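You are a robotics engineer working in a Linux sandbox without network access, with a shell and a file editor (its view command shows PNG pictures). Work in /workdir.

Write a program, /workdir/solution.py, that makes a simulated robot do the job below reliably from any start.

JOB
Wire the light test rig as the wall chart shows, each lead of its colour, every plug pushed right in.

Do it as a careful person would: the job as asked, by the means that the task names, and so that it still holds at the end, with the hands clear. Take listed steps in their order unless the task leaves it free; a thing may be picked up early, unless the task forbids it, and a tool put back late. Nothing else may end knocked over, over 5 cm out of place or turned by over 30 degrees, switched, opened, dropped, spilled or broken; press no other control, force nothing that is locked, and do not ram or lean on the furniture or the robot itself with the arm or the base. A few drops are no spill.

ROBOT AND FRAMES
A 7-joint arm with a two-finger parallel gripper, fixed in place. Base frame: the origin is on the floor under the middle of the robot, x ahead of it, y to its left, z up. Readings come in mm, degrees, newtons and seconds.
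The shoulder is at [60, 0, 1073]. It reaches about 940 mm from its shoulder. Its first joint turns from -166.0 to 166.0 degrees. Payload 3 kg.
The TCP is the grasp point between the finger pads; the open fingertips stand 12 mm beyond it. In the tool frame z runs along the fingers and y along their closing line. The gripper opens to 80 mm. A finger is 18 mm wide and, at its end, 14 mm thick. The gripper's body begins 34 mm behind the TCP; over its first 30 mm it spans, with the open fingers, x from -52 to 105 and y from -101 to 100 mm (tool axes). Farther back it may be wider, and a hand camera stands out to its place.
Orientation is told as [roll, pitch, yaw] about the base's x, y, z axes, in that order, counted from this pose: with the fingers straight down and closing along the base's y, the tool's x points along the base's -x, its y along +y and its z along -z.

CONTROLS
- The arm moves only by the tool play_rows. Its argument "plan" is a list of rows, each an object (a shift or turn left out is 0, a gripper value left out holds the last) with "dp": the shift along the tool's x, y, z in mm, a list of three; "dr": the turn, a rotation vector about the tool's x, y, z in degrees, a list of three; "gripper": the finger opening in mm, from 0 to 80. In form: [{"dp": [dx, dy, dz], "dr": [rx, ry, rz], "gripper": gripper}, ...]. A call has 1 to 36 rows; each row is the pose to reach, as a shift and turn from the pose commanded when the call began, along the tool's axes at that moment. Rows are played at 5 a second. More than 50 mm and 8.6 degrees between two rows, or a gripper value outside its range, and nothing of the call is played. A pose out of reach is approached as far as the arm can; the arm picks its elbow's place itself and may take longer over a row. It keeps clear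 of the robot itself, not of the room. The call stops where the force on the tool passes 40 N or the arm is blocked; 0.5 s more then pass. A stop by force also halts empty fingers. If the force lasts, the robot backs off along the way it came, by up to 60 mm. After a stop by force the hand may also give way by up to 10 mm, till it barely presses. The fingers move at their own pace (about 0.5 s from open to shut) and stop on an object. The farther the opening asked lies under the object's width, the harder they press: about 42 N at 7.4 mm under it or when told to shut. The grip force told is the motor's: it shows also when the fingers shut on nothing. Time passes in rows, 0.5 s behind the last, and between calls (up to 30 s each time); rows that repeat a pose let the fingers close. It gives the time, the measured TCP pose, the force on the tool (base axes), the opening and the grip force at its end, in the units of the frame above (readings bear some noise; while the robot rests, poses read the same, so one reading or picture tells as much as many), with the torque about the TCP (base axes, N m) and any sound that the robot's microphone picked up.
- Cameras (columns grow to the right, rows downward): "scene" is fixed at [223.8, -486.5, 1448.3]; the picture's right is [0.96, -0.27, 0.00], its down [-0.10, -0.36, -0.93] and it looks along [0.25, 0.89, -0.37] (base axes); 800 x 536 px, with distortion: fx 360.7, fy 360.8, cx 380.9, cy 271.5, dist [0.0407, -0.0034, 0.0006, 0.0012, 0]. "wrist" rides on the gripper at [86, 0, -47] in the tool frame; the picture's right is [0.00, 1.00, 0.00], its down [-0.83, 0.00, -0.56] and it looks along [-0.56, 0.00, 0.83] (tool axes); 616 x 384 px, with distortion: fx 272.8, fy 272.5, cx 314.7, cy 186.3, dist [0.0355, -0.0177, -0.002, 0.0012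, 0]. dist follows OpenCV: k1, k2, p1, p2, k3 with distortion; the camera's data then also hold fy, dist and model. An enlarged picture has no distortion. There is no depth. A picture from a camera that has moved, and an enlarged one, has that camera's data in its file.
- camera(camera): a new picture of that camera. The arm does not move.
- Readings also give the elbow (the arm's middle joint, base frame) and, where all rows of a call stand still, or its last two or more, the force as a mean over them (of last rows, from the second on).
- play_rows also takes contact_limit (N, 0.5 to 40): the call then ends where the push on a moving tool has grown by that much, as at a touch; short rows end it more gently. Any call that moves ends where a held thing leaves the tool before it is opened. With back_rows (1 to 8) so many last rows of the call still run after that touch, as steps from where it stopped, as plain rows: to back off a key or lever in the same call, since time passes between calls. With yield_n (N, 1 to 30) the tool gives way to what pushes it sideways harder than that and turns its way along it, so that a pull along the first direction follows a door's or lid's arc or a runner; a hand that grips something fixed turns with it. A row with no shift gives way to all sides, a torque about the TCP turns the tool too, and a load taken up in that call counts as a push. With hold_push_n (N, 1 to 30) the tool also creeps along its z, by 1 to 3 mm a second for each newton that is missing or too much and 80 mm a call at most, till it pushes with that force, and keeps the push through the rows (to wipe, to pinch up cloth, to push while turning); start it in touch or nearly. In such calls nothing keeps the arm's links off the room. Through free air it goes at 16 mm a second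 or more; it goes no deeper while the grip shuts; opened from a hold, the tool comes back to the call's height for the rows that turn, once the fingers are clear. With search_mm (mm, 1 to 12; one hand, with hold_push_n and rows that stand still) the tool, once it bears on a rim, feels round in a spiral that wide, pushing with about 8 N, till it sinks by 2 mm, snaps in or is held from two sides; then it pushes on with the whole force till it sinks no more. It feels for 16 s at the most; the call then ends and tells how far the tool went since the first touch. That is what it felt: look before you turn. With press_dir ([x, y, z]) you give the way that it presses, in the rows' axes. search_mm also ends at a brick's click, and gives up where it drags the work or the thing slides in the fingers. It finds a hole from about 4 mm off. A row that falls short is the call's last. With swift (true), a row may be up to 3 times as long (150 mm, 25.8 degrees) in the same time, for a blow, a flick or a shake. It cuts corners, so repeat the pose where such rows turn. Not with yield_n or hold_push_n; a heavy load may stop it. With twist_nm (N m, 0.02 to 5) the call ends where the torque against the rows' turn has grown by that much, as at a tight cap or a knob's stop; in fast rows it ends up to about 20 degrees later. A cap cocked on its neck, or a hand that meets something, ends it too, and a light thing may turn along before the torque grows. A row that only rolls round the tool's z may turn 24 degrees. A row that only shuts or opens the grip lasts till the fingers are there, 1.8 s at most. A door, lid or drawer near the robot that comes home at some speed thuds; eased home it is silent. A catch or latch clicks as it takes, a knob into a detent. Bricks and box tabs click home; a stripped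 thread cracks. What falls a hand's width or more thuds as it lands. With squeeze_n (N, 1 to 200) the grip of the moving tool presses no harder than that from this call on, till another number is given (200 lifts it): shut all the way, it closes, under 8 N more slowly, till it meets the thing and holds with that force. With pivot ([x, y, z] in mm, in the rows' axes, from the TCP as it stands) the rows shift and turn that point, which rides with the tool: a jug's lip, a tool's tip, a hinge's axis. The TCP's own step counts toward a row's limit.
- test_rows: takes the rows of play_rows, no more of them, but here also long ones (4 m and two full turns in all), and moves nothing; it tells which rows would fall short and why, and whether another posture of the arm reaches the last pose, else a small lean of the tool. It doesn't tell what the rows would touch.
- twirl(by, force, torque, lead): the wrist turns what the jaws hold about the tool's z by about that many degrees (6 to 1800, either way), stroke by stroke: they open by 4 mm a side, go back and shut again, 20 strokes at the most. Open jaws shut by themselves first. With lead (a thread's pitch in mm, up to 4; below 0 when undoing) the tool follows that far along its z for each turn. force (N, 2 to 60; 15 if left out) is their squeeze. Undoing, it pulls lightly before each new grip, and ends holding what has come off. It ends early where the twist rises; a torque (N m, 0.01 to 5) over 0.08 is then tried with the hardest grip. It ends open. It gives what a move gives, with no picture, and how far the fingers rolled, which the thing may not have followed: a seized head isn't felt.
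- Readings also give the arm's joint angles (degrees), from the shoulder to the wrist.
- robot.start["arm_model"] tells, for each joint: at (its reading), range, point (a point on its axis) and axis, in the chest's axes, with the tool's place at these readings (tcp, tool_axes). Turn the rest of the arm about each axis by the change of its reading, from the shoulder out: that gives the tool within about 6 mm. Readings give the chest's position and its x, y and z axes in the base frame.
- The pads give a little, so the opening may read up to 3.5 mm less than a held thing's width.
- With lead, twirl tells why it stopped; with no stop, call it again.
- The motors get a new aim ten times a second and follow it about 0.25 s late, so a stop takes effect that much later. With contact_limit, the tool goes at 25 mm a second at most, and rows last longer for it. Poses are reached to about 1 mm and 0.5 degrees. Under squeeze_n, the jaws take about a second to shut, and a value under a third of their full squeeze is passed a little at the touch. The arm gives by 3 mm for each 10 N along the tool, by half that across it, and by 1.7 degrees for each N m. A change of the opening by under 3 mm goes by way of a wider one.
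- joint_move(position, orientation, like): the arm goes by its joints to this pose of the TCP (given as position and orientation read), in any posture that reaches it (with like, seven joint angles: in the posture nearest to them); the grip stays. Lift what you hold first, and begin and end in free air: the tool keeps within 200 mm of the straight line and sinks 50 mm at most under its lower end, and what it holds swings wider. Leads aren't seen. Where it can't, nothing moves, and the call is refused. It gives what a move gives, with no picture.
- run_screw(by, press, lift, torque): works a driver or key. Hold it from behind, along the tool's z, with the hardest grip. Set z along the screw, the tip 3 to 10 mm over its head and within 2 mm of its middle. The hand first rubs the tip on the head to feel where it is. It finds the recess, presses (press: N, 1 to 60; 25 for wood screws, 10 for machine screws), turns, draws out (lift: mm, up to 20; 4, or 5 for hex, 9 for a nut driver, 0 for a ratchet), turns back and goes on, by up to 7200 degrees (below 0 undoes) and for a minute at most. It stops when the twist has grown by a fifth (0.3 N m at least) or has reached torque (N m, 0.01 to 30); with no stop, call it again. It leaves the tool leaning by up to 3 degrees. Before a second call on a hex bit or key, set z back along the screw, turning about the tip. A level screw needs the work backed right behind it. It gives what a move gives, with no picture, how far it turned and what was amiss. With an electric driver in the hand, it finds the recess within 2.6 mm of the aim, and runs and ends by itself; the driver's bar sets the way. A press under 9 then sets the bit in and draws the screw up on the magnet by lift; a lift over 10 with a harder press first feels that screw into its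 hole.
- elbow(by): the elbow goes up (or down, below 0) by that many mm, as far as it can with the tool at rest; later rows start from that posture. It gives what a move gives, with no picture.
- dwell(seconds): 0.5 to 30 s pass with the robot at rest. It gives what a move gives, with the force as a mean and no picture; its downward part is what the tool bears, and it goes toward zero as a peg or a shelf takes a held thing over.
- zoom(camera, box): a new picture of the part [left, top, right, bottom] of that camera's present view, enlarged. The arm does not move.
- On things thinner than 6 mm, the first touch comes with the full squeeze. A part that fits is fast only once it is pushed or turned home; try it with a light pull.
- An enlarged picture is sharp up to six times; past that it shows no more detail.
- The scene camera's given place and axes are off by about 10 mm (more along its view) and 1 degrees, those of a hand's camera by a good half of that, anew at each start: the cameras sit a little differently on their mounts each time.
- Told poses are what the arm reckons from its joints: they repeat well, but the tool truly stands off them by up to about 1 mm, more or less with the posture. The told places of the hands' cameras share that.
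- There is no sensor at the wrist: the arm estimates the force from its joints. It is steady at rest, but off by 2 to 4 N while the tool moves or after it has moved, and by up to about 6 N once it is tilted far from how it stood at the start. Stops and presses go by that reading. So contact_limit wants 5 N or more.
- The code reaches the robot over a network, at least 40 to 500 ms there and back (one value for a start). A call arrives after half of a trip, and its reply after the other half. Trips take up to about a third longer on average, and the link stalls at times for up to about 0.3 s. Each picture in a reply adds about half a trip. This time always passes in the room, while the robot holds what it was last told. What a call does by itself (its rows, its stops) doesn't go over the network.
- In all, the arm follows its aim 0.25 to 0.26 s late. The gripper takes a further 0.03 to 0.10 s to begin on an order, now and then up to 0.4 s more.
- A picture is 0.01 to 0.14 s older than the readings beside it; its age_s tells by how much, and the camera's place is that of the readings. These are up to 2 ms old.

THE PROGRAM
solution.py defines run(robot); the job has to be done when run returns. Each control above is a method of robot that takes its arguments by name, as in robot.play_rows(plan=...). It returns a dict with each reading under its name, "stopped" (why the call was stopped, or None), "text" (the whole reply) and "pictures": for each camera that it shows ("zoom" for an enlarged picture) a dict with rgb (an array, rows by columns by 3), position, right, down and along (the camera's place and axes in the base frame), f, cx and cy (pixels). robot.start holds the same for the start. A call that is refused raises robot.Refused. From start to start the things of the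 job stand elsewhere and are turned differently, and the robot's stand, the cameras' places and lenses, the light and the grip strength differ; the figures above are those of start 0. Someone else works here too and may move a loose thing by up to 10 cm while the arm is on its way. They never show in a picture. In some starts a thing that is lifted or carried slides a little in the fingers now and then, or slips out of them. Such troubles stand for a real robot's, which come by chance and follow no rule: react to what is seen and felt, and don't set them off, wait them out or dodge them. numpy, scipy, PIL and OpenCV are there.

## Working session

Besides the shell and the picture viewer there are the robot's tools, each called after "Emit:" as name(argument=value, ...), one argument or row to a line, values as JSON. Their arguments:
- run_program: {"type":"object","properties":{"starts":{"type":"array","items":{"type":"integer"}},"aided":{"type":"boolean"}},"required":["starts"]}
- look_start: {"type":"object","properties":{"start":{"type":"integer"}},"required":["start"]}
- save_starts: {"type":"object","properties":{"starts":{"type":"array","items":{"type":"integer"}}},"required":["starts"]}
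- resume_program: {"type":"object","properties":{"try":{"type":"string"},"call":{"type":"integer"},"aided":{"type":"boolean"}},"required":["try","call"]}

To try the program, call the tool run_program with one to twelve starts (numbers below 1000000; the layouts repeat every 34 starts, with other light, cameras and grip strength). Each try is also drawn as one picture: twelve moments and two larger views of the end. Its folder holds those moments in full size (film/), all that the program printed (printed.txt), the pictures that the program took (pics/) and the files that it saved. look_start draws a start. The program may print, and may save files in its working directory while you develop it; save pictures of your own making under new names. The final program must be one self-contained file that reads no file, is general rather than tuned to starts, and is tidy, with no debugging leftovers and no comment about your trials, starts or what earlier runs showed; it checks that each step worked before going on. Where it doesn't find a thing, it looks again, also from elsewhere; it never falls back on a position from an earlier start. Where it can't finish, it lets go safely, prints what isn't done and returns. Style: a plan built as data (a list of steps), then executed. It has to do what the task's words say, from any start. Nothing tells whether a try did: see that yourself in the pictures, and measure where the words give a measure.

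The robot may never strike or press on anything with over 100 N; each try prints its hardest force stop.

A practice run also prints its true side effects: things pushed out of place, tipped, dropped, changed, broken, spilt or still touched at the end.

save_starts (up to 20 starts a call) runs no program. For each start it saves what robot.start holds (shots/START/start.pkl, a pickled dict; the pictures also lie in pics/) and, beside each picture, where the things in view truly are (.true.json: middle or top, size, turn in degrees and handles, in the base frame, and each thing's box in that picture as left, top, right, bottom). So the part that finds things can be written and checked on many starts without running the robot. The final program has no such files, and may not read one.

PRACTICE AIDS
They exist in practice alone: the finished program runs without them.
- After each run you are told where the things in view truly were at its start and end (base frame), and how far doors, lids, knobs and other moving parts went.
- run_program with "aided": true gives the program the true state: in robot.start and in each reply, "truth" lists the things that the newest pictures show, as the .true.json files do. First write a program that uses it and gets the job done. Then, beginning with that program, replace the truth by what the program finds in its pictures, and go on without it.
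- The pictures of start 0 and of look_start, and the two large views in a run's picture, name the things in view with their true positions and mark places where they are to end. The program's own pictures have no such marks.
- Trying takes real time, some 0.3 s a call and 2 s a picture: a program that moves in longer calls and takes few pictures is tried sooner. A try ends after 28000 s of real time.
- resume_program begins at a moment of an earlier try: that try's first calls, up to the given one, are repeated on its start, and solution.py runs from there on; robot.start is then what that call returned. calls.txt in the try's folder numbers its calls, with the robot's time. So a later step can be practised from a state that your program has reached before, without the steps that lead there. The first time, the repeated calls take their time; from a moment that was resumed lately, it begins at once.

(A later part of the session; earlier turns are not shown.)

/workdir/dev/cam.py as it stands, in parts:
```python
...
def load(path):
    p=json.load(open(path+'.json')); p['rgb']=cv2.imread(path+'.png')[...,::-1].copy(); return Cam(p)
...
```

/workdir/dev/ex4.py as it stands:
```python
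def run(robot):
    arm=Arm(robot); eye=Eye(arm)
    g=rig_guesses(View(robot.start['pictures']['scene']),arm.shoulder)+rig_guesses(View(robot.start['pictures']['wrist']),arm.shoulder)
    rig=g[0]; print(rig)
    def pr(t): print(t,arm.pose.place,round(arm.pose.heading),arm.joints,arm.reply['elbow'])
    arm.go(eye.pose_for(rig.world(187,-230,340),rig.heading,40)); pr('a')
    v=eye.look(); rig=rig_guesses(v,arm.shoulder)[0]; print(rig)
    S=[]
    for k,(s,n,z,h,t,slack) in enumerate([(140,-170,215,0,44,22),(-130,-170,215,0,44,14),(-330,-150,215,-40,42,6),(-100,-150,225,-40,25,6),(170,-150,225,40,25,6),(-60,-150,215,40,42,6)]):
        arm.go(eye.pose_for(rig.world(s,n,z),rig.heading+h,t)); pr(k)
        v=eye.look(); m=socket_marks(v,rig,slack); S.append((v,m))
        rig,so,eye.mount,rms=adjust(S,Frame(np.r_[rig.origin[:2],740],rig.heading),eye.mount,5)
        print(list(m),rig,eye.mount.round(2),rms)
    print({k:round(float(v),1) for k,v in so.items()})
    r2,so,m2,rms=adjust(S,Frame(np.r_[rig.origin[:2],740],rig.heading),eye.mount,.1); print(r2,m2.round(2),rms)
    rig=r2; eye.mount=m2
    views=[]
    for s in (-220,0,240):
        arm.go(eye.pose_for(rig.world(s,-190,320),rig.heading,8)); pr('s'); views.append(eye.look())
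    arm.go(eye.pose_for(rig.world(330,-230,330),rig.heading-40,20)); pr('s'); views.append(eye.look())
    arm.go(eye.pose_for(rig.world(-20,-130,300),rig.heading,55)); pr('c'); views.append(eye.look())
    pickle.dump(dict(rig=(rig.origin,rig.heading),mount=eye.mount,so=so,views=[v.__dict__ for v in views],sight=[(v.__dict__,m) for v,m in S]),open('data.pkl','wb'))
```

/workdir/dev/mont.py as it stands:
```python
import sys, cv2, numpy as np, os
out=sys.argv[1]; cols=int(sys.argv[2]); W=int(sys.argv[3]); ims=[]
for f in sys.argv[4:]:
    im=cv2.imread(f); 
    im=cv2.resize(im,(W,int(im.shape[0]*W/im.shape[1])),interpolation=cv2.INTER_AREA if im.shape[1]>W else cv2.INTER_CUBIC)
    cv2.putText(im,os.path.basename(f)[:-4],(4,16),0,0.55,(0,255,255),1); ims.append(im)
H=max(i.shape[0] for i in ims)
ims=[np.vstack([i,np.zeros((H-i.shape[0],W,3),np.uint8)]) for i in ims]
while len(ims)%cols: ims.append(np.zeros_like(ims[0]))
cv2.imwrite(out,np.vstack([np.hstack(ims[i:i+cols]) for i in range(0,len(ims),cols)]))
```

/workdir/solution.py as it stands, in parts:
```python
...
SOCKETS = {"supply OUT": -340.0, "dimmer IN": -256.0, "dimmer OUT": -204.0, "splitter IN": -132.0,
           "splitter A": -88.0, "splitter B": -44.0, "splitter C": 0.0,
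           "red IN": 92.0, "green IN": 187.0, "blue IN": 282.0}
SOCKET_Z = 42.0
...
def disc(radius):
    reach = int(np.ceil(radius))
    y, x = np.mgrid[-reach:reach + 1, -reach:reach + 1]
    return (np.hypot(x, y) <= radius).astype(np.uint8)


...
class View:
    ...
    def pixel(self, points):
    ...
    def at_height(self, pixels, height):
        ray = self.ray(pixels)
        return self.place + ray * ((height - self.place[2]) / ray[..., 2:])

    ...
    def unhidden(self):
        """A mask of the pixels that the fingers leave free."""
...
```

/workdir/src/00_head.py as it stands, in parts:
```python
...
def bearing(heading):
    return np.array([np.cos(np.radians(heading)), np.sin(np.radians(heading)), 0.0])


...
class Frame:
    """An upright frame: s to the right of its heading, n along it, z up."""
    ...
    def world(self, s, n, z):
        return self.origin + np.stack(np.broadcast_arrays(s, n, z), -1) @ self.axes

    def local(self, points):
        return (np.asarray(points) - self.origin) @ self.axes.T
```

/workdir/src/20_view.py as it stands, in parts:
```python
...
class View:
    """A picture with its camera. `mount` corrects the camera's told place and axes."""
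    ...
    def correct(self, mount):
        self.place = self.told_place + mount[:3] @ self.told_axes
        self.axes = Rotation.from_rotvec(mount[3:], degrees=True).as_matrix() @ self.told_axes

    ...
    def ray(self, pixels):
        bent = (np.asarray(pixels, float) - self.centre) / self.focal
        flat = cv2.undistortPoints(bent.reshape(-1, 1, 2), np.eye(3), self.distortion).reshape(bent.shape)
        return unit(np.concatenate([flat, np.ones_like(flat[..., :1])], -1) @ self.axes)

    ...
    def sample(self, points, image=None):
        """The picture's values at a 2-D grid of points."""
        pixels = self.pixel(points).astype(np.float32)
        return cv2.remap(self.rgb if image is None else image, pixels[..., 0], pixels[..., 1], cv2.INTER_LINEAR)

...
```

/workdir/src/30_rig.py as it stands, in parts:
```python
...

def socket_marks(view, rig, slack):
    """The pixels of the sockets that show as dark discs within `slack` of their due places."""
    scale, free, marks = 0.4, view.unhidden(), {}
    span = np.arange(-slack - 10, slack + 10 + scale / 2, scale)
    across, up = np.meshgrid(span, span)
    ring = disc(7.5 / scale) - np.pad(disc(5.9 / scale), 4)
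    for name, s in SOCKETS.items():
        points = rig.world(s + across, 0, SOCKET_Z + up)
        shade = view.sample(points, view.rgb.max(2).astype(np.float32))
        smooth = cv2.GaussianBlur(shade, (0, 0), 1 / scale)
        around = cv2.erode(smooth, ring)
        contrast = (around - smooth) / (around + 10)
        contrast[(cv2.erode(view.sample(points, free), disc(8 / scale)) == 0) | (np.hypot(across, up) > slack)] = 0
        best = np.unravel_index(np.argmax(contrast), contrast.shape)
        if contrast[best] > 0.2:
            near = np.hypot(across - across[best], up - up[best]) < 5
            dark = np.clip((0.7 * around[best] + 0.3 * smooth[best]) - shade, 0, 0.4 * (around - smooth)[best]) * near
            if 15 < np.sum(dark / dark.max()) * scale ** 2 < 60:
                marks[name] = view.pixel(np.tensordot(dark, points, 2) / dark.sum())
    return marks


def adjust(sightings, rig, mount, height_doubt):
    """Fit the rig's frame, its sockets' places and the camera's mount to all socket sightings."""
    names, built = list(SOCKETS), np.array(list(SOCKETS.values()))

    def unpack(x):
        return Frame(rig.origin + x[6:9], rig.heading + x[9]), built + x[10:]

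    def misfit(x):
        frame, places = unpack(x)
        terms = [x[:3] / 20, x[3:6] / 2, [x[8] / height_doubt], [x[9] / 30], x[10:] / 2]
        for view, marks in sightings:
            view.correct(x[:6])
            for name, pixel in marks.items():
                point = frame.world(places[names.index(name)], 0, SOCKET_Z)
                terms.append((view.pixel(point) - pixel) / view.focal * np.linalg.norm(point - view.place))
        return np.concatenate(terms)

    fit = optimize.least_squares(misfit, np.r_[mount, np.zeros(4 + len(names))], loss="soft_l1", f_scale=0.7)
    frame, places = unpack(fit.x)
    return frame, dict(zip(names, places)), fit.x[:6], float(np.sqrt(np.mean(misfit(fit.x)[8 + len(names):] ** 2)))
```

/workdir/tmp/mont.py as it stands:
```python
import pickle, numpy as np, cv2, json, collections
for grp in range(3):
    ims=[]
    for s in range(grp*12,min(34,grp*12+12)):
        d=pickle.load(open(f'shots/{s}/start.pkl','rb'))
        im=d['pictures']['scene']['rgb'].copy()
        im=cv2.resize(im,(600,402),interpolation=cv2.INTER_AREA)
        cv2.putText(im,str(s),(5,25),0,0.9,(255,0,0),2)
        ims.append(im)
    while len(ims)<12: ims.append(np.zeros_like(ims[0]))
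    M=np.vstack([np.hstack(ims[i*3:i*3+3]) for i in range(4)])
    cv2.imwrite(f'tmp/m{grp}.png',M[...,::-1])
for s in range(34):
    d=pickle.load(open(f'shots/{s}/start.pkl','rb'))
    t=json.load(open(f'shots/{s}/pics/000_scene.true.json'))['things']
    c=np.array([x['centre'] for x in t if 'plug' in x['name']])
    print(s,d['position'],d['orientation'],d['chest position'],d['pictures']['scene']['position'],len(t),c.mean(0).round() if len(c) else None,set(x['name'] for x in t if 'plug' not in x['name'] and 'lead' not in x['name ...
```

Emit:
run_program(
  starts=[0,1,4],
)

```text
start 0: the program ran to its end; ended at 44 s after 24 calls; force stops 0; side effects: none; picture: runs/006_start0/film.png
truly, at the start (base frame, mm): black test lead middle [169.0, 650.0, 743.0]; black barrel plug middle [76.0, 613.0, 747.0], turned 127.0 degrees; black barrel plug middle [107.0, 572.0, 747.0], turned 127.0 degrees; black test lead middle [231.0, 480.0, 743.0]; black barrel plug middle [165.0, 406.0, 747.0], turned 154.0 degrees; black barrel plug middle [211.0, 383.0, 747.0], turned 154.0 degrees; green test lead middle [515.0, 388.0, 743.0]; green barrel plug middle [455.0, 318.0, 747.0], turned 147.0 degrees; green barrel plug middle [499.0, 290.0, 747.0], turned 147.0 degrees; blue test lead middle [621.0, 272.0, 743.0]; blue barrel plug middle [555.0, 258.0, 747.0], turned 112.0 degrees; blue barrel plug middle [575.0, 210.0, 747.0], turned 112.0 degrees; red test lead middle [360.0, 502.0, 743.0]; red barrel plug middle [259.0, 439.0, 747.0], turned 165.0 degrees; red barrel plug middle [309.0, 426.0, 747.0], turned 165.0 degrees
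truly, at the end (base frame, mm): black test lead middle [169.0, 650.0, 743.0]; black barrel plug middle [76.0, 613.0, 747.0], turned 127.0 degrees; black barrel plug middle [107.0, 572.0, 747.0], turned 127.0 degrees; black test lead middle [231.0, 480.0, 743.0]; black barrel plug middle [165.0, 406.0, 747.0], turned 154.0 degrees; black barrel plug middle [211.0, 383.0, 747.0], turned 154.0 degrees; green test lead middle [515.0, 388.0, 743.0]; green barrel plug middle [455.0, 318.0, 747.0], turned 147.0 degrees; green barrel plug middle [499.0, 290.0, 747.0], turned 147.0 degrees; blue test lead middle [621.0, 272.0, 743.0]; blue barrel plug middle [555.0, 258.0, 747.0], turned 112.0 degrees; blue barrel plug middle [575.0, 210.0, 747.0], turned 112.0 degrees; red test lead middle [360.0, 502.0, 743.0]; red barrel plug middle [259.0, 439.0, 747.0], turned 165.0 degrees; red barrel plug middle [309.0, 426.0, 747.0], turned 165.0 degrees
3 924.1] 46 [ 34.9   9.1   2.2 134.1   2.8  27.5 -10.8] [165.9, 78.1, 1372.0]
['splitter A', 'splitter B', 'splitter C', 'red IN', 'green IN', 'blue IN'] Frame(origin=array([464.45832409, 485.61245774, 739.84710198]), heading=np.float64(47.98076278656087)) [ 0.01  1.7  -1.78  0.15  1.8   1.56] 0.178069072762215
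1 [315.2 515.2 923.7] 48 [ 53.6  13.1  10.1 128.6 -10.5  29.3  23.9] [137.9, 130.0, 1361.7]
['dimmer OUT', 'splitter IN', 'splitter A', 'splitter B'] Frame(origin=array([497.85576515, 451.61895082, 739.81005158]), heading=np.float64(44.320746265385)) [ 1.17 -2.52 -5.89 -0.28 12.17 -1.4 ] 3.2390764179676954
2 [250.3 589.8 920.3] 4 [ 70.9  21.7   2.6 113.3 -12.1  43.   77.6] [119.9, 183.9, 1335.9]
[] Frame(origin=array([497.87188333, 451.60151922, 739.80975263]), heading=np.float64(44.320287148411055)) [ 1.16 -2.52 -5.89 -0.28 12.17 -1.4 ] 3.2372366742414895
3 [397.8 424.6 905.3] 4 [ 47.7  15.4   2.3 123.6   7.8  47.5  40. ] [166.9, 123.1, 1356.0]
[] Frame(origin=array([497.87359707, 451.60370695, 739.8096089 ]), heading=np.float64(44.320287470323244)) [ 1.16 -2.52 -5.89 -0.28 12.17 -1.4 ] 3.2374688755768593
4 [516.  301.1 905.2] 84 [ 31.9  16.1   3.2 122.6 -10.3  48.2 -41.9] [198.8, 92.0, 1354.0]
[] Frame(origin=array([497.87246139, 451.6037357 , 739.80964167]), heading=np.float64(44.320298676967106)) [ 1.16 -2.52 -5.89 -0.28 12.17 -1.4 ] 3.237456623843105
5 [356.9 481.  920.5] 84 [ 45.4  12.7  12.4 129.    1.7  31.5 -28.2] [151.2, 118.1, 1363.9]
[] Frame(origin=array([497.87461612, 451.60494217, 739.80943001]), heading=np.float64(44.32028345156993)) [ 1.16 -2.51 -5.89 -0.28 12.17 -1.4 ] 3.2373216042947393
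{'supply OUT': -340.0, 'dimmer IN': -256.0, 'dimmer OUT': -203.5, 'splitter IN': -135.3, 'splitter A': -91.2, 'splitter B': -36.6, 'splitter C': 7.8, 'red IN': 89.4, 'green IN': 186.0, 'blue IN': 297.8}
Frame(origin=array([497.85564707, 451.61738216, 739.9999204 ]), heading=np.float64(44.32096263805786)) [ 1.16 -2.41 -6.03 -0.28 12.17 -1.4 ] 3.239448292009087
s [248.2 515.7 980.7] 44 [ 55.6  20.1  12.4 103.3   5.9  81.   21.5] [150.0, 161.9, 1342.1]
s [402.  358.4 980.2] 44 [ 4.210e+01  1.250e+01  4.200e+00  1.136e+02 -1.000e-01  8.020e+01
  2.100e+00] [166.0, 103.9, 1363.9]
s [569.2 186.6 980.5] 44 [ 28.   19.1  -5.3 104.2  -7.5  81.5 -18.6] [223.1, 78.0, 1344.9]
s [ 635.9   60.7 1003.7] 4 [ 20.5  17.7 -16.1 103.6   5.1  73.5  -1.8] [229.0, 39.0, 1350.1]
c [ 458.   442.6 1027.8] 45 [ 41.8   2.9   6.3 128.9  -2.9  27.3   5.9] [126.9, 72.1, 1384.1]

start 1: the program ran to its end; ended at 34 s after 24 calls; force stops 0; side effects: none; picture: runs/006_start1/film.png
truly, at the start (base frame, mm): black test lead middle [633.0, 404.0, 743.0]; black barrel plug middle [536.0, 426.0, 747.0], turned 92.0 degrees; black barrel plug middle [538.0, 375.0, 747.0], turned 92.0 degrees; black test lead middle [719.0, 250.0, 743.0]; black barrel plug middle [648.0, 320.0, 747.0], turned 62.0 degrees; black barrel plug middle [624.0, 274.0, 747.0], turned 60.0 degrees; green test lead middle [721.0, -43.0, 743.0]; green barrel plug middle [620.0, -35.0, 747.0], turned 85.0 degrees; green barrel plug middle [616.0, -87.0, 747.0], turned 85.0 degrees; blue test lead middle [689.0, -205.0, 743.0]; blue barrel plug middle [584.0, -144.0, 747.0], turned 72.0 degrees; blue barrel plug middle [569.0, -194.0, 747.0], turned 72.0 degrees; red test lead middle [724.0, 117.0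, 743.0]; red barrel plug middle [618.0, 134.0, 747.0], turned 121.0 degrees; red barrel plug middle [645.0, 90.0, 747.0], turned 121.0 degrees
truly, at the end (base frame, mm): black test lead middle [633.0, 404.0, 743.0]; black barrel plug middle [536.0, 426.0, 747.0], turned 92.0 degrees; black barrel plug middle [538.0, 375.0, 747.0], turned 92.0 degrees; black test lead middle [719.0, 250.0, 743.0]; black barrel plug middle [648.0, 320.0, 747.0], turned 62.0 degrees; black barrel plug middle [624.0, 274.0, 747.0], turned 60.0 degrees; green test lead middle [721.0, -43.0, 743.0]; green barrel plug middle [620.0, -35.0, 747.0], turned 85.0 degrees; green barrel plug middle [616.0, -87.0, 747.0], turned 85.0 degrees; blue test lead middle [689.0, -205.0, 743.0]; blue barrel plug middle [584.0, -144.0, 747.0], turned 72.0 degrees; blue barrel plug middle [569.0, -194.0, 747.0], turned 72.0 degrees; red test lead middle [724.0, 117.0, 743.0]; red barrel plug middle [618.0, 134.0, 747.0], turned 121.0 degrees; red barrel plug middle [645.0, 90.0, 747.0], turned 121.0 degrees
738245
1 [703.6 207.7 924.9] 0 [ 41.   29.9 -24.8 105.2  14.5  38.8   9.1] [250.1, 120.0, 1310.1]
['dimmer IN', 'dimmer OUT', 'splitter IN', 'splitter A', 'splitter B', 'splitter C', 'red IN'] Frame(origin=array([780.59242752,  77.98645455, 739.97532265]), heading=np.float64(0.0948675092904589)) [ 1.03 -1.2  -1.68 -0.13  0.31 -0.32] 0.02874489682064963
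2 [699.8 349.5 920.5] -40 [ 53.3  43.9 -30.4  83.4  15.8  55.3  61.8] [255.0, 191.7, 1251.0]
['dimmer IN', 'dimmer OUT', 'splitter IN', 'splitter A'] Frame(origin=array([779.32716943,  80.24127833, 739.93073344]), heading=np.float64(0.145636960665966)) [ 3.06 -1.06 -2.47 -0.4   0.27 -0.28] 0.02781965826679642
3 [689.8 130.  905.5] -40 [ 34.4  33.7 -28.3  99.1  25.9  59.5  34.2] [277.0, 101.0, 1296.0]
['dimmer OUT', 'splitter IN', 'splitter A', 'splitter B', 'splitter C', 'red IN'] Frame(origin=array([779.13173296,  80.2146723 , 738.69266233]), heading=np.float64(0.13298613054616498)) [ 3.3  -2.   -1.69 -0.42  0.32 -0.27] 0.06858145045859478
4 [688.5 -39.3 903.1] 40 [ 18.6  30.8 -23.3 102.8   6.7  55.3 -46.6] [285.1, 40.8, 1306.0]
['splitter A', 'splitter B', 'splitter C', 'red IN', 'green IN', 'blue IN'] Frame(origin=array([778.91030519,  80.18970702, 738.77699089]), heading=np.float64(0.10409052834496743)) [ 3.04 -2.18 -1.89 -0.39  0.3  -0.28] 0.09805643949873784
5 [698.  199.  920.8] 40 [ 29.9  28.  -14.3 105.4  15.   41.  -33.4] [260.0, 92.0, 1314.1]
['dimmer IN', 'dimmer OUT', 'splitter IN', 'splitter A', 'splitter B', 'splitter C'] Frame(origin=array([778.97782441,  80.12754844, 738.7641573 ]), heading=np.float64(0.11270492426717545)) [ 2.99 -2.06 -1.84 -0.4   0.3  -0.27] 0.11255184896329729
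{'supply OUT': -340.0, 'dimmer IN': -255.9, 'dimmer OUT': -204.0, 'splitter IN': -131.9, 'splitter A': -87.9, 'splitter B': -44.0, 'splitter C': 0.0, 'red IN': 92.0, 'green IN': 186.9, 'blue IN': 281.7}
Frame(origin=array([778.98398453,  80.11465637, 739.99481003]), heading=np.float64(0.1356623321816332)) [ 2.88 -1.34 -2.71 -0.4   0.28 -0.25] 0.14930665000653826
s [645.3 300.5 979.8] 0 [ 34.4  42.8 -16.3  67.6  19.6  96.3  17.5] [297.9, 135.1, 1251.0]
s [644.9  80.4 980.3] 0 [ 26.4  30.8 -24.5  88.9  13.5  89.5  -1. ] [278.0, 70.0, 1306.0]
s [ 646.4 -159.3  980.8] 0 [ 10.7  34.9 -31.1  85.    8.7  89.2 -21.8] [301.9, 2.0, 1292.1]
s [ 605.3 -296.  1003.7] -40 [  4.   30.3 -40.8  92.1  20.5  79.8  -1.4] [277.1, -39.0, 1314.0]
c [ 744.2  101.5 1028.7] 0 [ 33.9  20.1 -27.  107.3  10.1  34.4   2.6] [228.0, 67.8, 1343.9]

start 4: the program ran to its end; ended at 33 s after 24 calls; force stops 0; side effects: none; picture: runs/006_start4/film.png
truly, at the start (base frame, mm): black test lead middle [226.0, 580.0, 743.0]; black barrel plug middle [134.0, 543.0, 747.0], turned 127.0 degrees; black barrel plug middle [165.0, 501.0, 747.0], turned 127.0 degrees; black test lead middle [342.0, 533.0, 743.0]; black barrel plug middle [255.0, 486.0, 747.0], turned 134.0 degrees; black barrel plug middle [291.0, 448.0, 747.0], turned 134.0 degrees; green test lead middle [555.0, 392.0, 743.0]; green barrel plug middle [442.0, 357.0, 747.0], turned 141.0 degrees; green barrel plug middle [482.0, 325.0, 747.0], turned 141.0 degrees; blue test lead middle [674.0, 245.0, 743.0]; blue barrel plug middle [558.0, 212.0, 747.0], turned 118.0 degrees; blue barrel plug middle [582.0, 166.0, 747.0], turned 118.0 degrees; red test lead middle [416.0, 416.0, 743.0]; red barrel plug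 middle [333.0, 328.0, 747.0], turned 149.0 degrees; red barrel plug middle [377.0, 302.0, 747.0], turned 149.0 degrees
truly, at the end (base frame, mm): black test lead middle [226.0, 580.0, 743.0]; black barrel plug middle [134.0, 543.0, 747.0], turned 127.0 degrees; black barrel plug middle [165.0, 501.0, 747.0], turned 127.0 degrees; black test lead middle [342.0, 533.0, 743.0]; black barrel plug middle [255.0, 486.0, 747.0], turned 134.0 degrees; black barrel plug middle [291.0, 448.0, 747.0], turned 134.0 degrees; green test lead middle [555.0, 392.0, 743.0]; green barrel plug middle [442.0, 357.0, 747.0], turned 141.0 degrees; green barrel plug middle [482.0, 325.0, 747.0], turned 141.0 degrees; blue test lead middle [674.0, 245.0, 743.0]; blue barrel plug middle [558.0, 212.0, 747.0], turned 118.0 degrees; blue barrel plug middle [582.0, 166.0, 747.0], turned 118.0 degrees; red test lead middle [416.0, 416.0, 743.0]; red barrel plug middle [333.0, 328.0, 747.0], turned 149.0 degrees; red barrel plug middle [377.0, 302.0, 747.0], turned 149.0 degrees
7 -1.95  0.08 -0.08 -0.07] 0.018009291134468842
1 [387.3 541.5 925.1] 46 [ 68.   21.   -9.2 116.3   1.8  33.2  12.5] [142.9, 171.0, 1339.2]
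['dimmer IN', 'dimmer OUT', 'splitter IN', 'splitter A', 'splitter B', 'splitter C', 'red IN'] Frame(origin=array([536.66239884, 506.66260112, 739.83966051]), heading=np.float64(44.98946119077998)) [ 0.24  1.47 -2.85  0.05  0.31 -0.47] 0.027839110696506415
2 [288.9 641.5 921. ] 5 [ 86.8  31.9 -17.2  98.8   2.2  47.2  65.9] [97.0, 231.9, 1299.1]
['dimmer IN', 'dimmer OUT'] Frame(origin=array([530.32752359, 501.38582137, 739.80087189]), heading=np.float64(44.99624037730991)) [ 1.04 -2.54 -8.45 -0.39  0.3  -0.46] 0.046874289009931215
3 [430.7 471.5 906. ] 5 [ 65.8  24.8 -16.6 110.   16.6  54.   34.5] [165.0, 175.9, 1327.0]
['dimmer OUT', 'splitter IN', 'splitter A', 'splitter B', 'splitter C', 'red IN'] Frame(origin=array([530.14946919, 501.20012703, 738.5403362 ]), heading=np.float64(44.98191164581483)) [ 1.16 -0.51 -7.73 -1.11  0.33 -0.47] 0.06642589733332117
4 [551.5 352.6 904.6] 85 [ 47.4  24.8 -11.  109.7  -2.6  51.9 -46.2] [211.0, 140.9, 1326.2]
['splitter A', 'splitter B', 'splitter C', 'red IN', 'green IN', 'blue IN'] Frame(origin=array([530.44137531, 501.45873736, 738.63079297]), heading=np.float64(45.02251577935023)) [ 1.44 -0.73 -7.62 -0.98  0.36 -0.43] 0.13878774001534597
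5 [391.2 528.9 919. ] 85 [ 58.7  21.   -1.3 115.8   6.7  36.7 -32.9] [159.8, 161.9, 1338.0]
['dimmer IN', 'dimmer OUT', 'splitter IN', 'splitter A', 'splitter B', 'splitter C'] Frame(origin=array([530.42093512, 501.56132614, 738.66517228]), heading=np.float64(44.99138645580554)) [ 1.64 -0.72 -7.6  -0.96  0.38 -0.45] 0.14064623914920146
{'supply OUT': -340.0, 'dimmer IN': -256.1, 'dimmer OUT': -204.0, 'splitter IN': -132.1, 'splitter A': -88.1, 'splitter B': -44.1, 'splitter C': -0.1, 'red IN': 92.1, 'green IN': 187.1, 'blue IN': 282.2}
Frame(origin=array([530.39225218, 501.52710673, 739.9936892 ]), heading=np.float64(45.00492057024579)) [ 1.55  0.06 -8.52 -0.97  0.36 -0.43] 0.18559658350535374
s [281.2 563.1 980.7] 45 [69.9 30.2 -5.5 87.  11.4 87.8 16.9] [147.1, 213.1, 1305.0]
s [437.  406.9 981.4] 45 [ 57.   22.7 -11.6  98.8   4.5  85.3  -1.2] [181.1, 156.0, 1333.0]
s [607.7 237.4 980.1] 45 [ 42.5  30.  -20.2  89.5   0.6  86.1 -22.6] [245.1, 131.0, 1307.9]
s [ 672.7  110.9 1004.9] 5 [ 34.1  27.8 -29.4  91.4  13.6  78.8  -3.3] [257.1, 84.9, 1319.2]
c [ 492.4  492.1 1026.8] 45 [ 62.   12.6 -13.5 116.5   2.3  30.3   2.5] [146.1, 121.0, 1364.1]
```

```bash
cd /workdir; ls src dev; head -8 runs/006_start0/printed.txt; cd runs/006_start0/pics; python3 ../../../dev/mont.py /workdir/tmp/a.png 3 616 $(ls *.png | tail -n +3)
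```

```text
dev:
base.py
cam.py
ex1.py
ex2.py
ex3.py
ex4.py
kin.py
mont.py

src:
00_head.py
10_arm.py
20_view.py
30_rig.py
Frame(origin=array([447.44385296, 453.38066004, 740.        ]), heading=43.591528292862435)
a [ 474.5  221.3 1042.1] 44 [ 30.7 -14.1  -3.  140.3   1.1  48.1 -16.5] [65.0, -1.9, 1400.0]
Frame(origin=array([449.96316015, 485.0335072 , 740.        ]), heading=45.79043018923125)
0 [495.5 332.3 924.1] 46 [ 34.9   9.1   2.2 134.1   2.8  27.5 -10.8] [165.9, 78.1, 1372.0]
['splitter A', 'splitter B', 'splitter C', 'red IN', 'green IN', 'blue IN'] Frame(origin=array([464.45832409, 485.61245774, 739.84710198]), heading=np.float64(47.98076278656087)) [ 0.01  1.7  -1.78  0.15  1.8   1.56] 0.178069072762215
1 [315.2 515.2 923.7] 48 [ 53.6  13.1  10.1 128.6 -10.5  29.3  23.9] [137.9, 130.0, 1361.7]
['dimmer OUT', 'splitter IN', 'splitter A', 'splitter B'] Frame(origin=array([497.85576515, 451.61895082, 739.81005158]), heading=np.float64(44.320746265385)) [ 1.17 -2.52 -5.89 -0.28 12.17 -1.4 ] 3.2390764179676954
2 [250.3 589.8 920.3] 4 [ 70.9  21.7   2.6 113.3 -12.1  43.   77.6] [119.9, 183.9, 1335.9]
```

View /workdir/tmp/a.png

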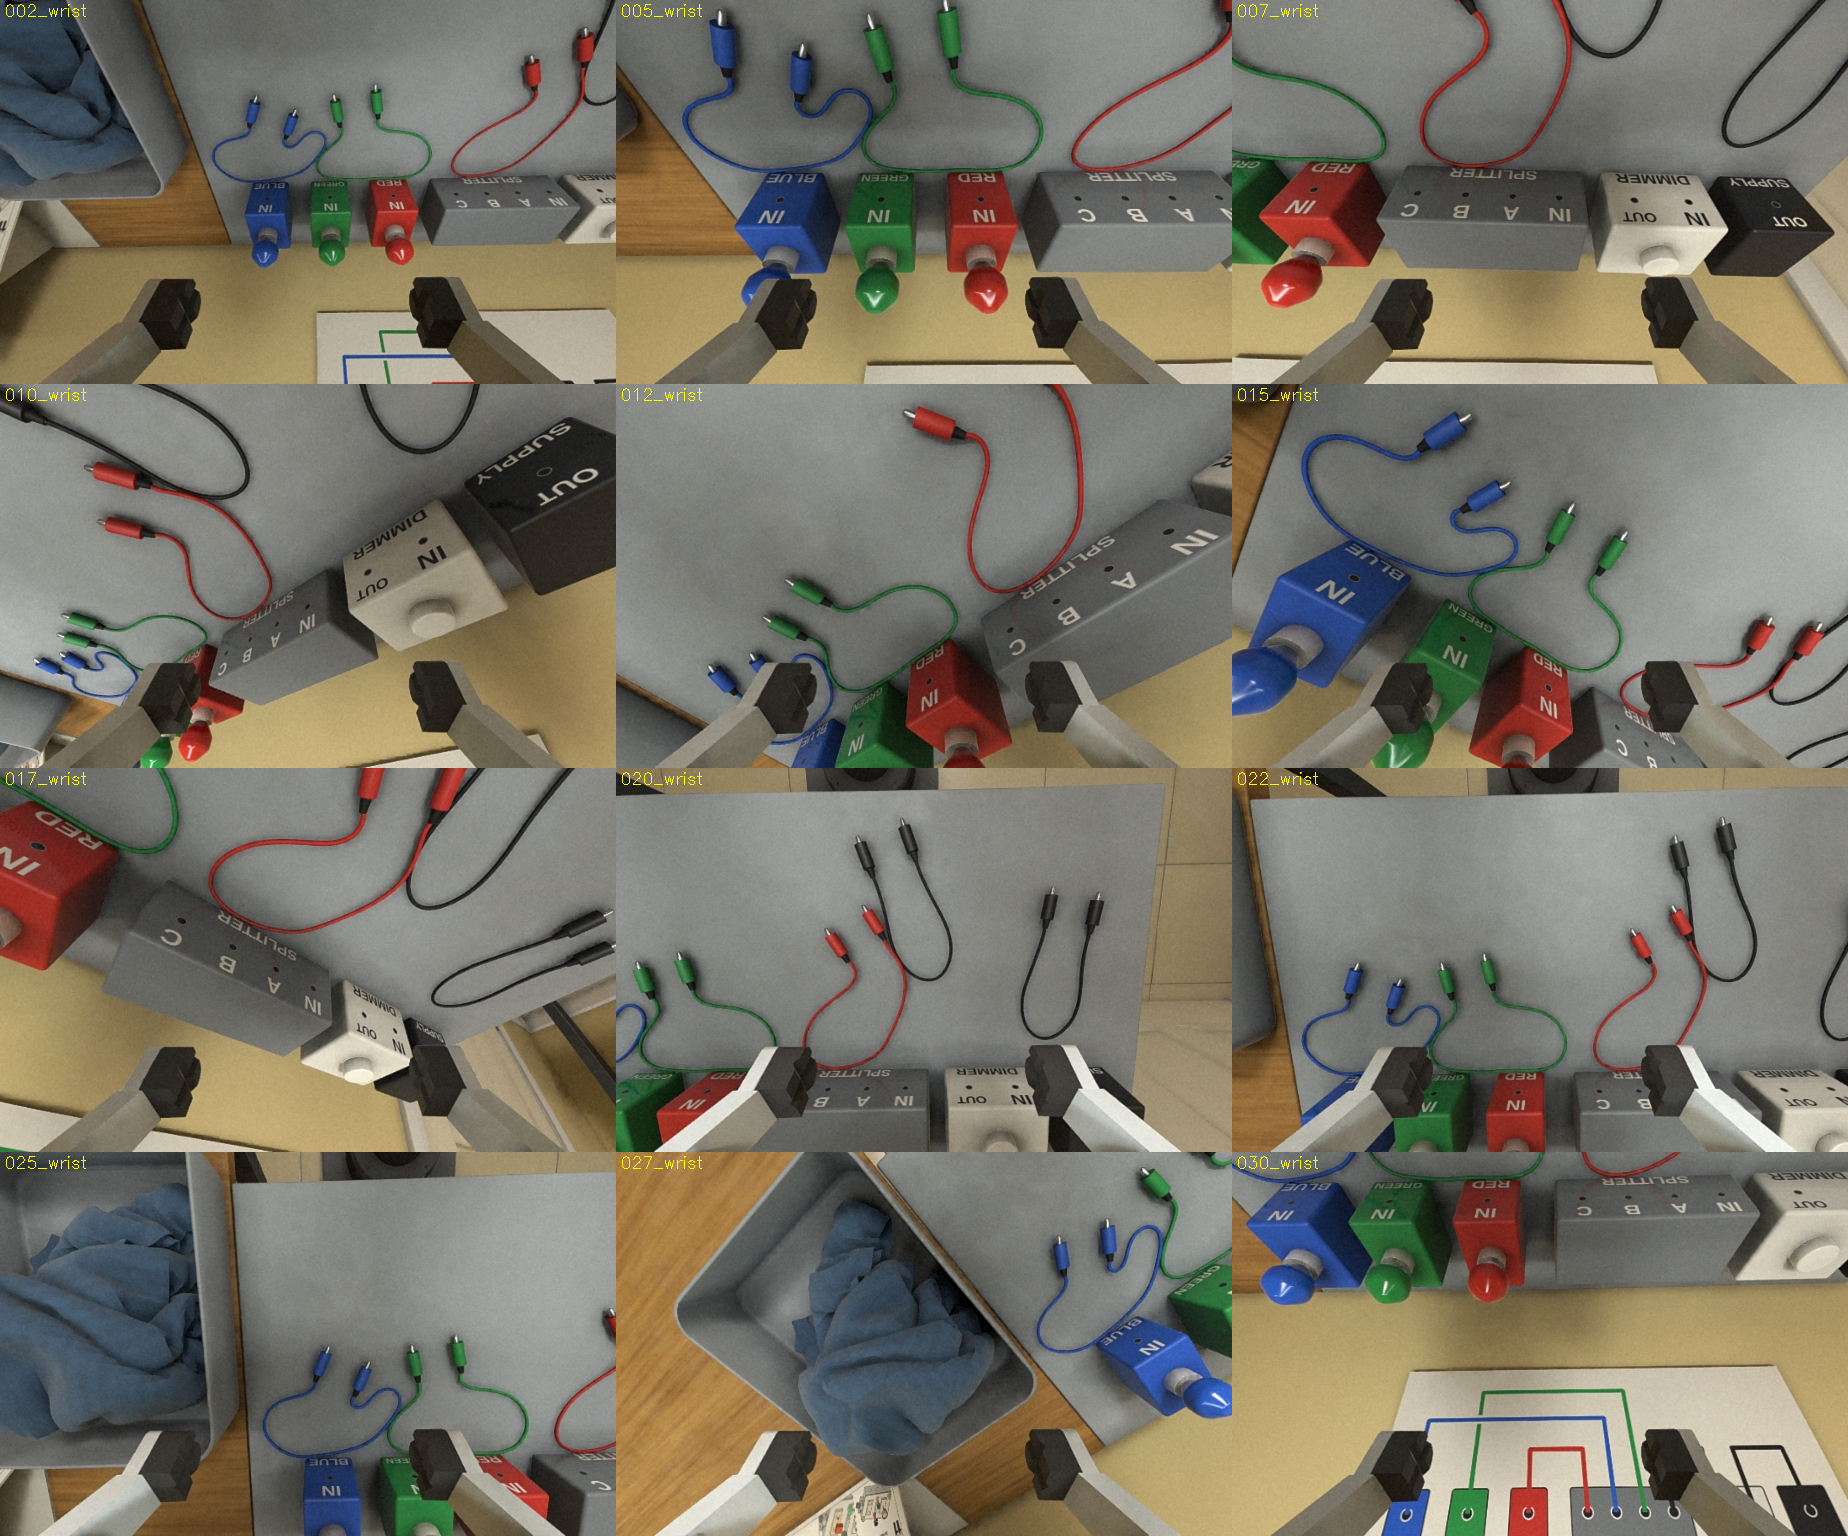

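```bash
cd /workdir; cat > dev/lib.py <<'E'
import glob, pickle, json, sys, os
import numpy as np
np.set_printoptions(suppress=True,linewidth=200,precision=2)
for _f in sorted(glob.glob('/workdir/src/*.py')): exec(compile(open(_f).read(),_f,'exec'))
def mkview(d):
    v=View.__new__(View); v.__dict__.update(d); return v
def data(run):
    D=pickle.load(open(glob.glob(f'/workdir/runs/{run}/**/data.pkl',recursive=True)[0],'rb')); return D
def save(name,im): cv2.imwrite('/workdir/tmp/'+name+'.png',np.ascontiguousarray(im[...,::-1]))
def grid(ims,cols):
    ims=list(ims)
    while len(ims)%cols: ims.append(np.zeros_like(ims[0]))
    return np.vstack([np.hstack(ims[i:i+cols]) for i in range(0,len(ims),cols)])
E
cat > tmp/d.py <<'E'
exec(open('dev/lib.py').read())
D=data('006_start0'); rig=Frame(np.array([449.96,485.03,740]),45.79); ims=[]
for d,m in D['sight'][:2]:
    v=mkview(d); v.correct(np.zeros(6))
    S,H=np.meshgrid(np.arange(-400,360,.4),np.arange(110,-20,-.4)); im=v.sample(rig.world(S,0,H))
    for k,p in m.items():
        r=v.ray(p); n=bearing(rig.heading); P=v.place+r*((rig.origin-v.place)@n)/(r@n); s,_,z=rig.local(P); print(k,round(s,1),round(z,1))
        cv2.circle(im,(int((s+400)/.4),int((110-z)/.4)),14,(0,255,255),1)
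    ims.append(im)
save('a',np.vstack(ims))
E
python3 tmp/d.py
```

```text
splitter A -103.3 54.3
splitter B -25.2 54.0
splitter C 14.2 53.8
red IN 96.6 53.6
green IN 182.4 53.3
blue IN 268.5 53.1
dimmer OUT -193.0 57.2
splitter IN -129.8 57.1
splitter A -90.9 56.9
splitter B -51.9 56.8
```

View /workdir/tmp/a.png

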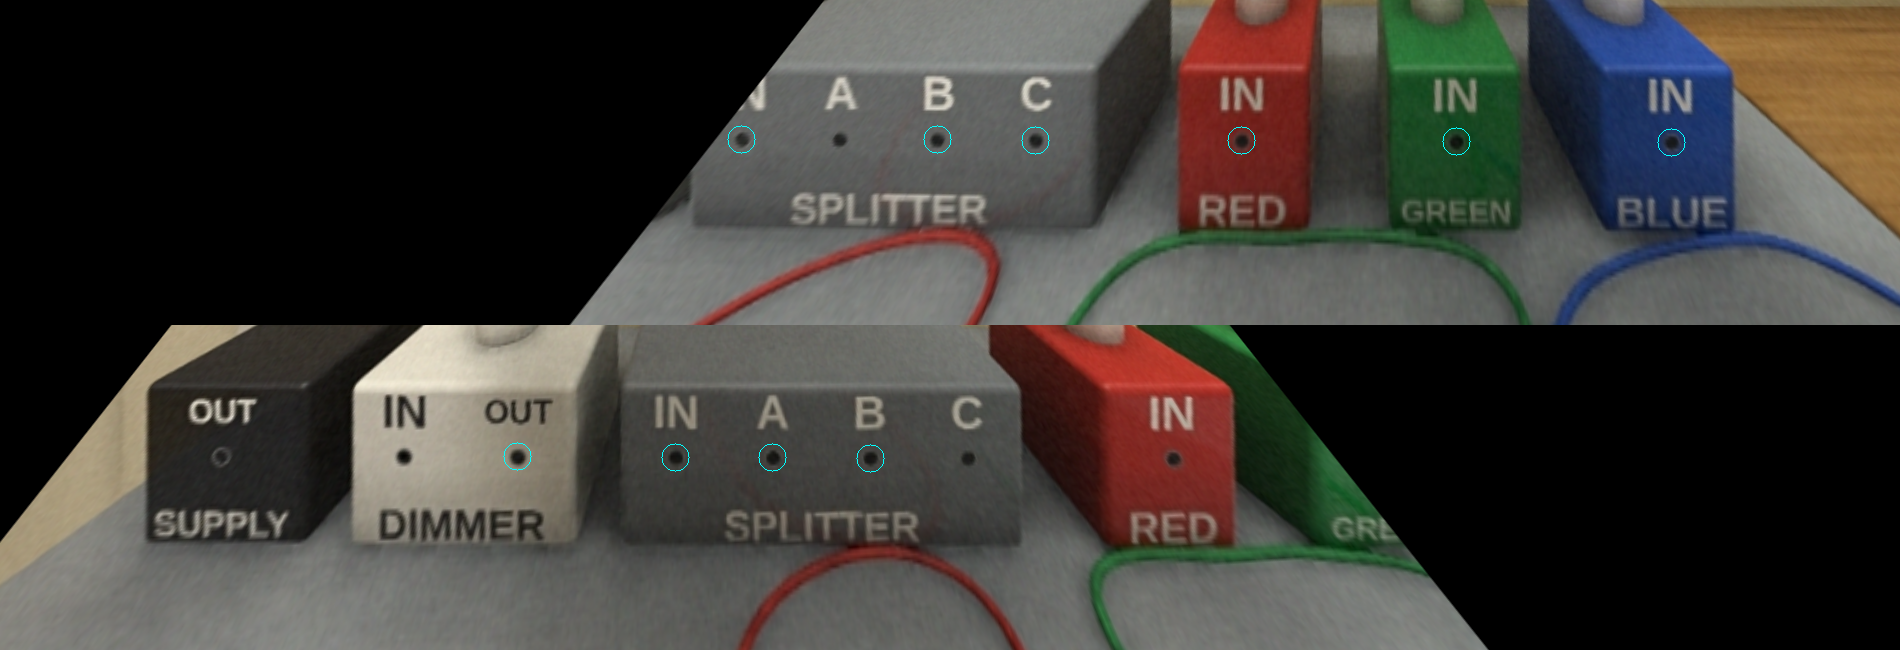

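```bash
cd /workdir; python3 - <<'E'
s=open('src/30_rig.py').read()
a=s.index('def socket_marks'); b=s.index('def adjust')
s=s[:a]+'''def dark_discs(view, rig):
    """The pixels of the socket-sized dark discs on the boxes' fronts."""
    scale = 0.5
    along, up = np.meshgrid(np.arange(-420, 360, scale), np.arange(-5, 90, scale))
    points = rig.world(along, 0, up)
    shade = view.sample(points, view.rgb.max(2).astype(np.float32))
    smooth = cv2.GaussianBlur(shade, (0, 0), 1 / scale)
    around = cv2.erode(smooth, disc(7.5 / scale) - np.pad(disc(6 / scale), 3))
    contrast = (around - smooth) / (around + 10) * cv2.erode(view.sample(points, view.unhidden()), disc(8 / scale))
    pixels = []
    for peak in zip(*np.nonzero((contrast > 0.2) & (contrast == cv2.dilate(contrast, disc(6 / scale))))):
        depth = around[peak] - smooth[peak]
        dark = np.clip((around[peak] - shade) / depth - 0.3, 0, 0.4) / 0.4
        dark *= np.hypot(along - along[peak], up - up[peak]) < 5
        if 15 < dark.sum() * scale ** 2 < 60:
            pixels.append(view.pixel(np.tensordot(dark, points, 2) / dark.sum()))
    return np.reshape(pixels, (-1, 2))


def socket_marks(view, rig, slack):
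    """Name the dark discs by the sockets' spacing; they may lie `slack` off their due places."""
    pixels, built, best, marks = dark_discs(view, rig), np.array(list(SOCKETS.values())), 0, {}
    if len(pixels) < 2:
        return marks
    seen = rig.local(view.at_height(pixels, rig.origin[2] + SOCKET_Z)) @ (1, 1j, 0)
    for (i, j), (a, b) in itertools.product(itertools.permutations(range(len(seen)), 2),
                                            itertools.combinations(range(len(built)), 2)):
        stretch = (seen[j] - seen[i]) / (built[b] - built[a])
        due = seen[i] + stretch * (built - built[a])
        off = np.abs(due[:, None] - seen)
        found = (off.min(1) < 3) & (np.abs(due - built) < slack)
        score = found.sum() - np.abs(due - built).mean() / (4 * slack)
        if abs(stretch - 1) < 0.15 and score > best:
            best = score
            marks = {name: pixels[k] for name, k, hit in zip(SOCKETS, off.argmin(1), found) if hit}
    return marks


'''+s[b:]
open('src/30_rig.py','w').write(s)
E
sed -i 's/(140,-170,215,0,44,22),(-130,-170,215,0,44,14),(-330,-150,215,-40,42,6),(-100,-150,225,-40,25,6),(170,-150,225,40,25,6),(-60,-150,215,40,42,6)/(120,-170,215,0,44,60),(-130,-170,215,0,44,25),(-290,-170,215,-40,42,20),(-100,-150,225,-40,25,15),(170,-150,225,40,25,15),(-60,-150,215,40,42,15)/; s/print(list(m),rig,eye.mount.round(2),rms)/print(len(m),end=" ")/; s/def pr(t): print.*/def pr(t): pass/; s/; print(rig)$//' dev/ex4.py
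sed -i 's/rig.world(-20,-130,300),rig.heading,55/rig.world(-60,-190,330),rig.heading,66/' dev/ex4.py
(cat src/*.py; echo "import pickle"; cat dev/ex4.py) > solution.py
```

```text
(no output)
```

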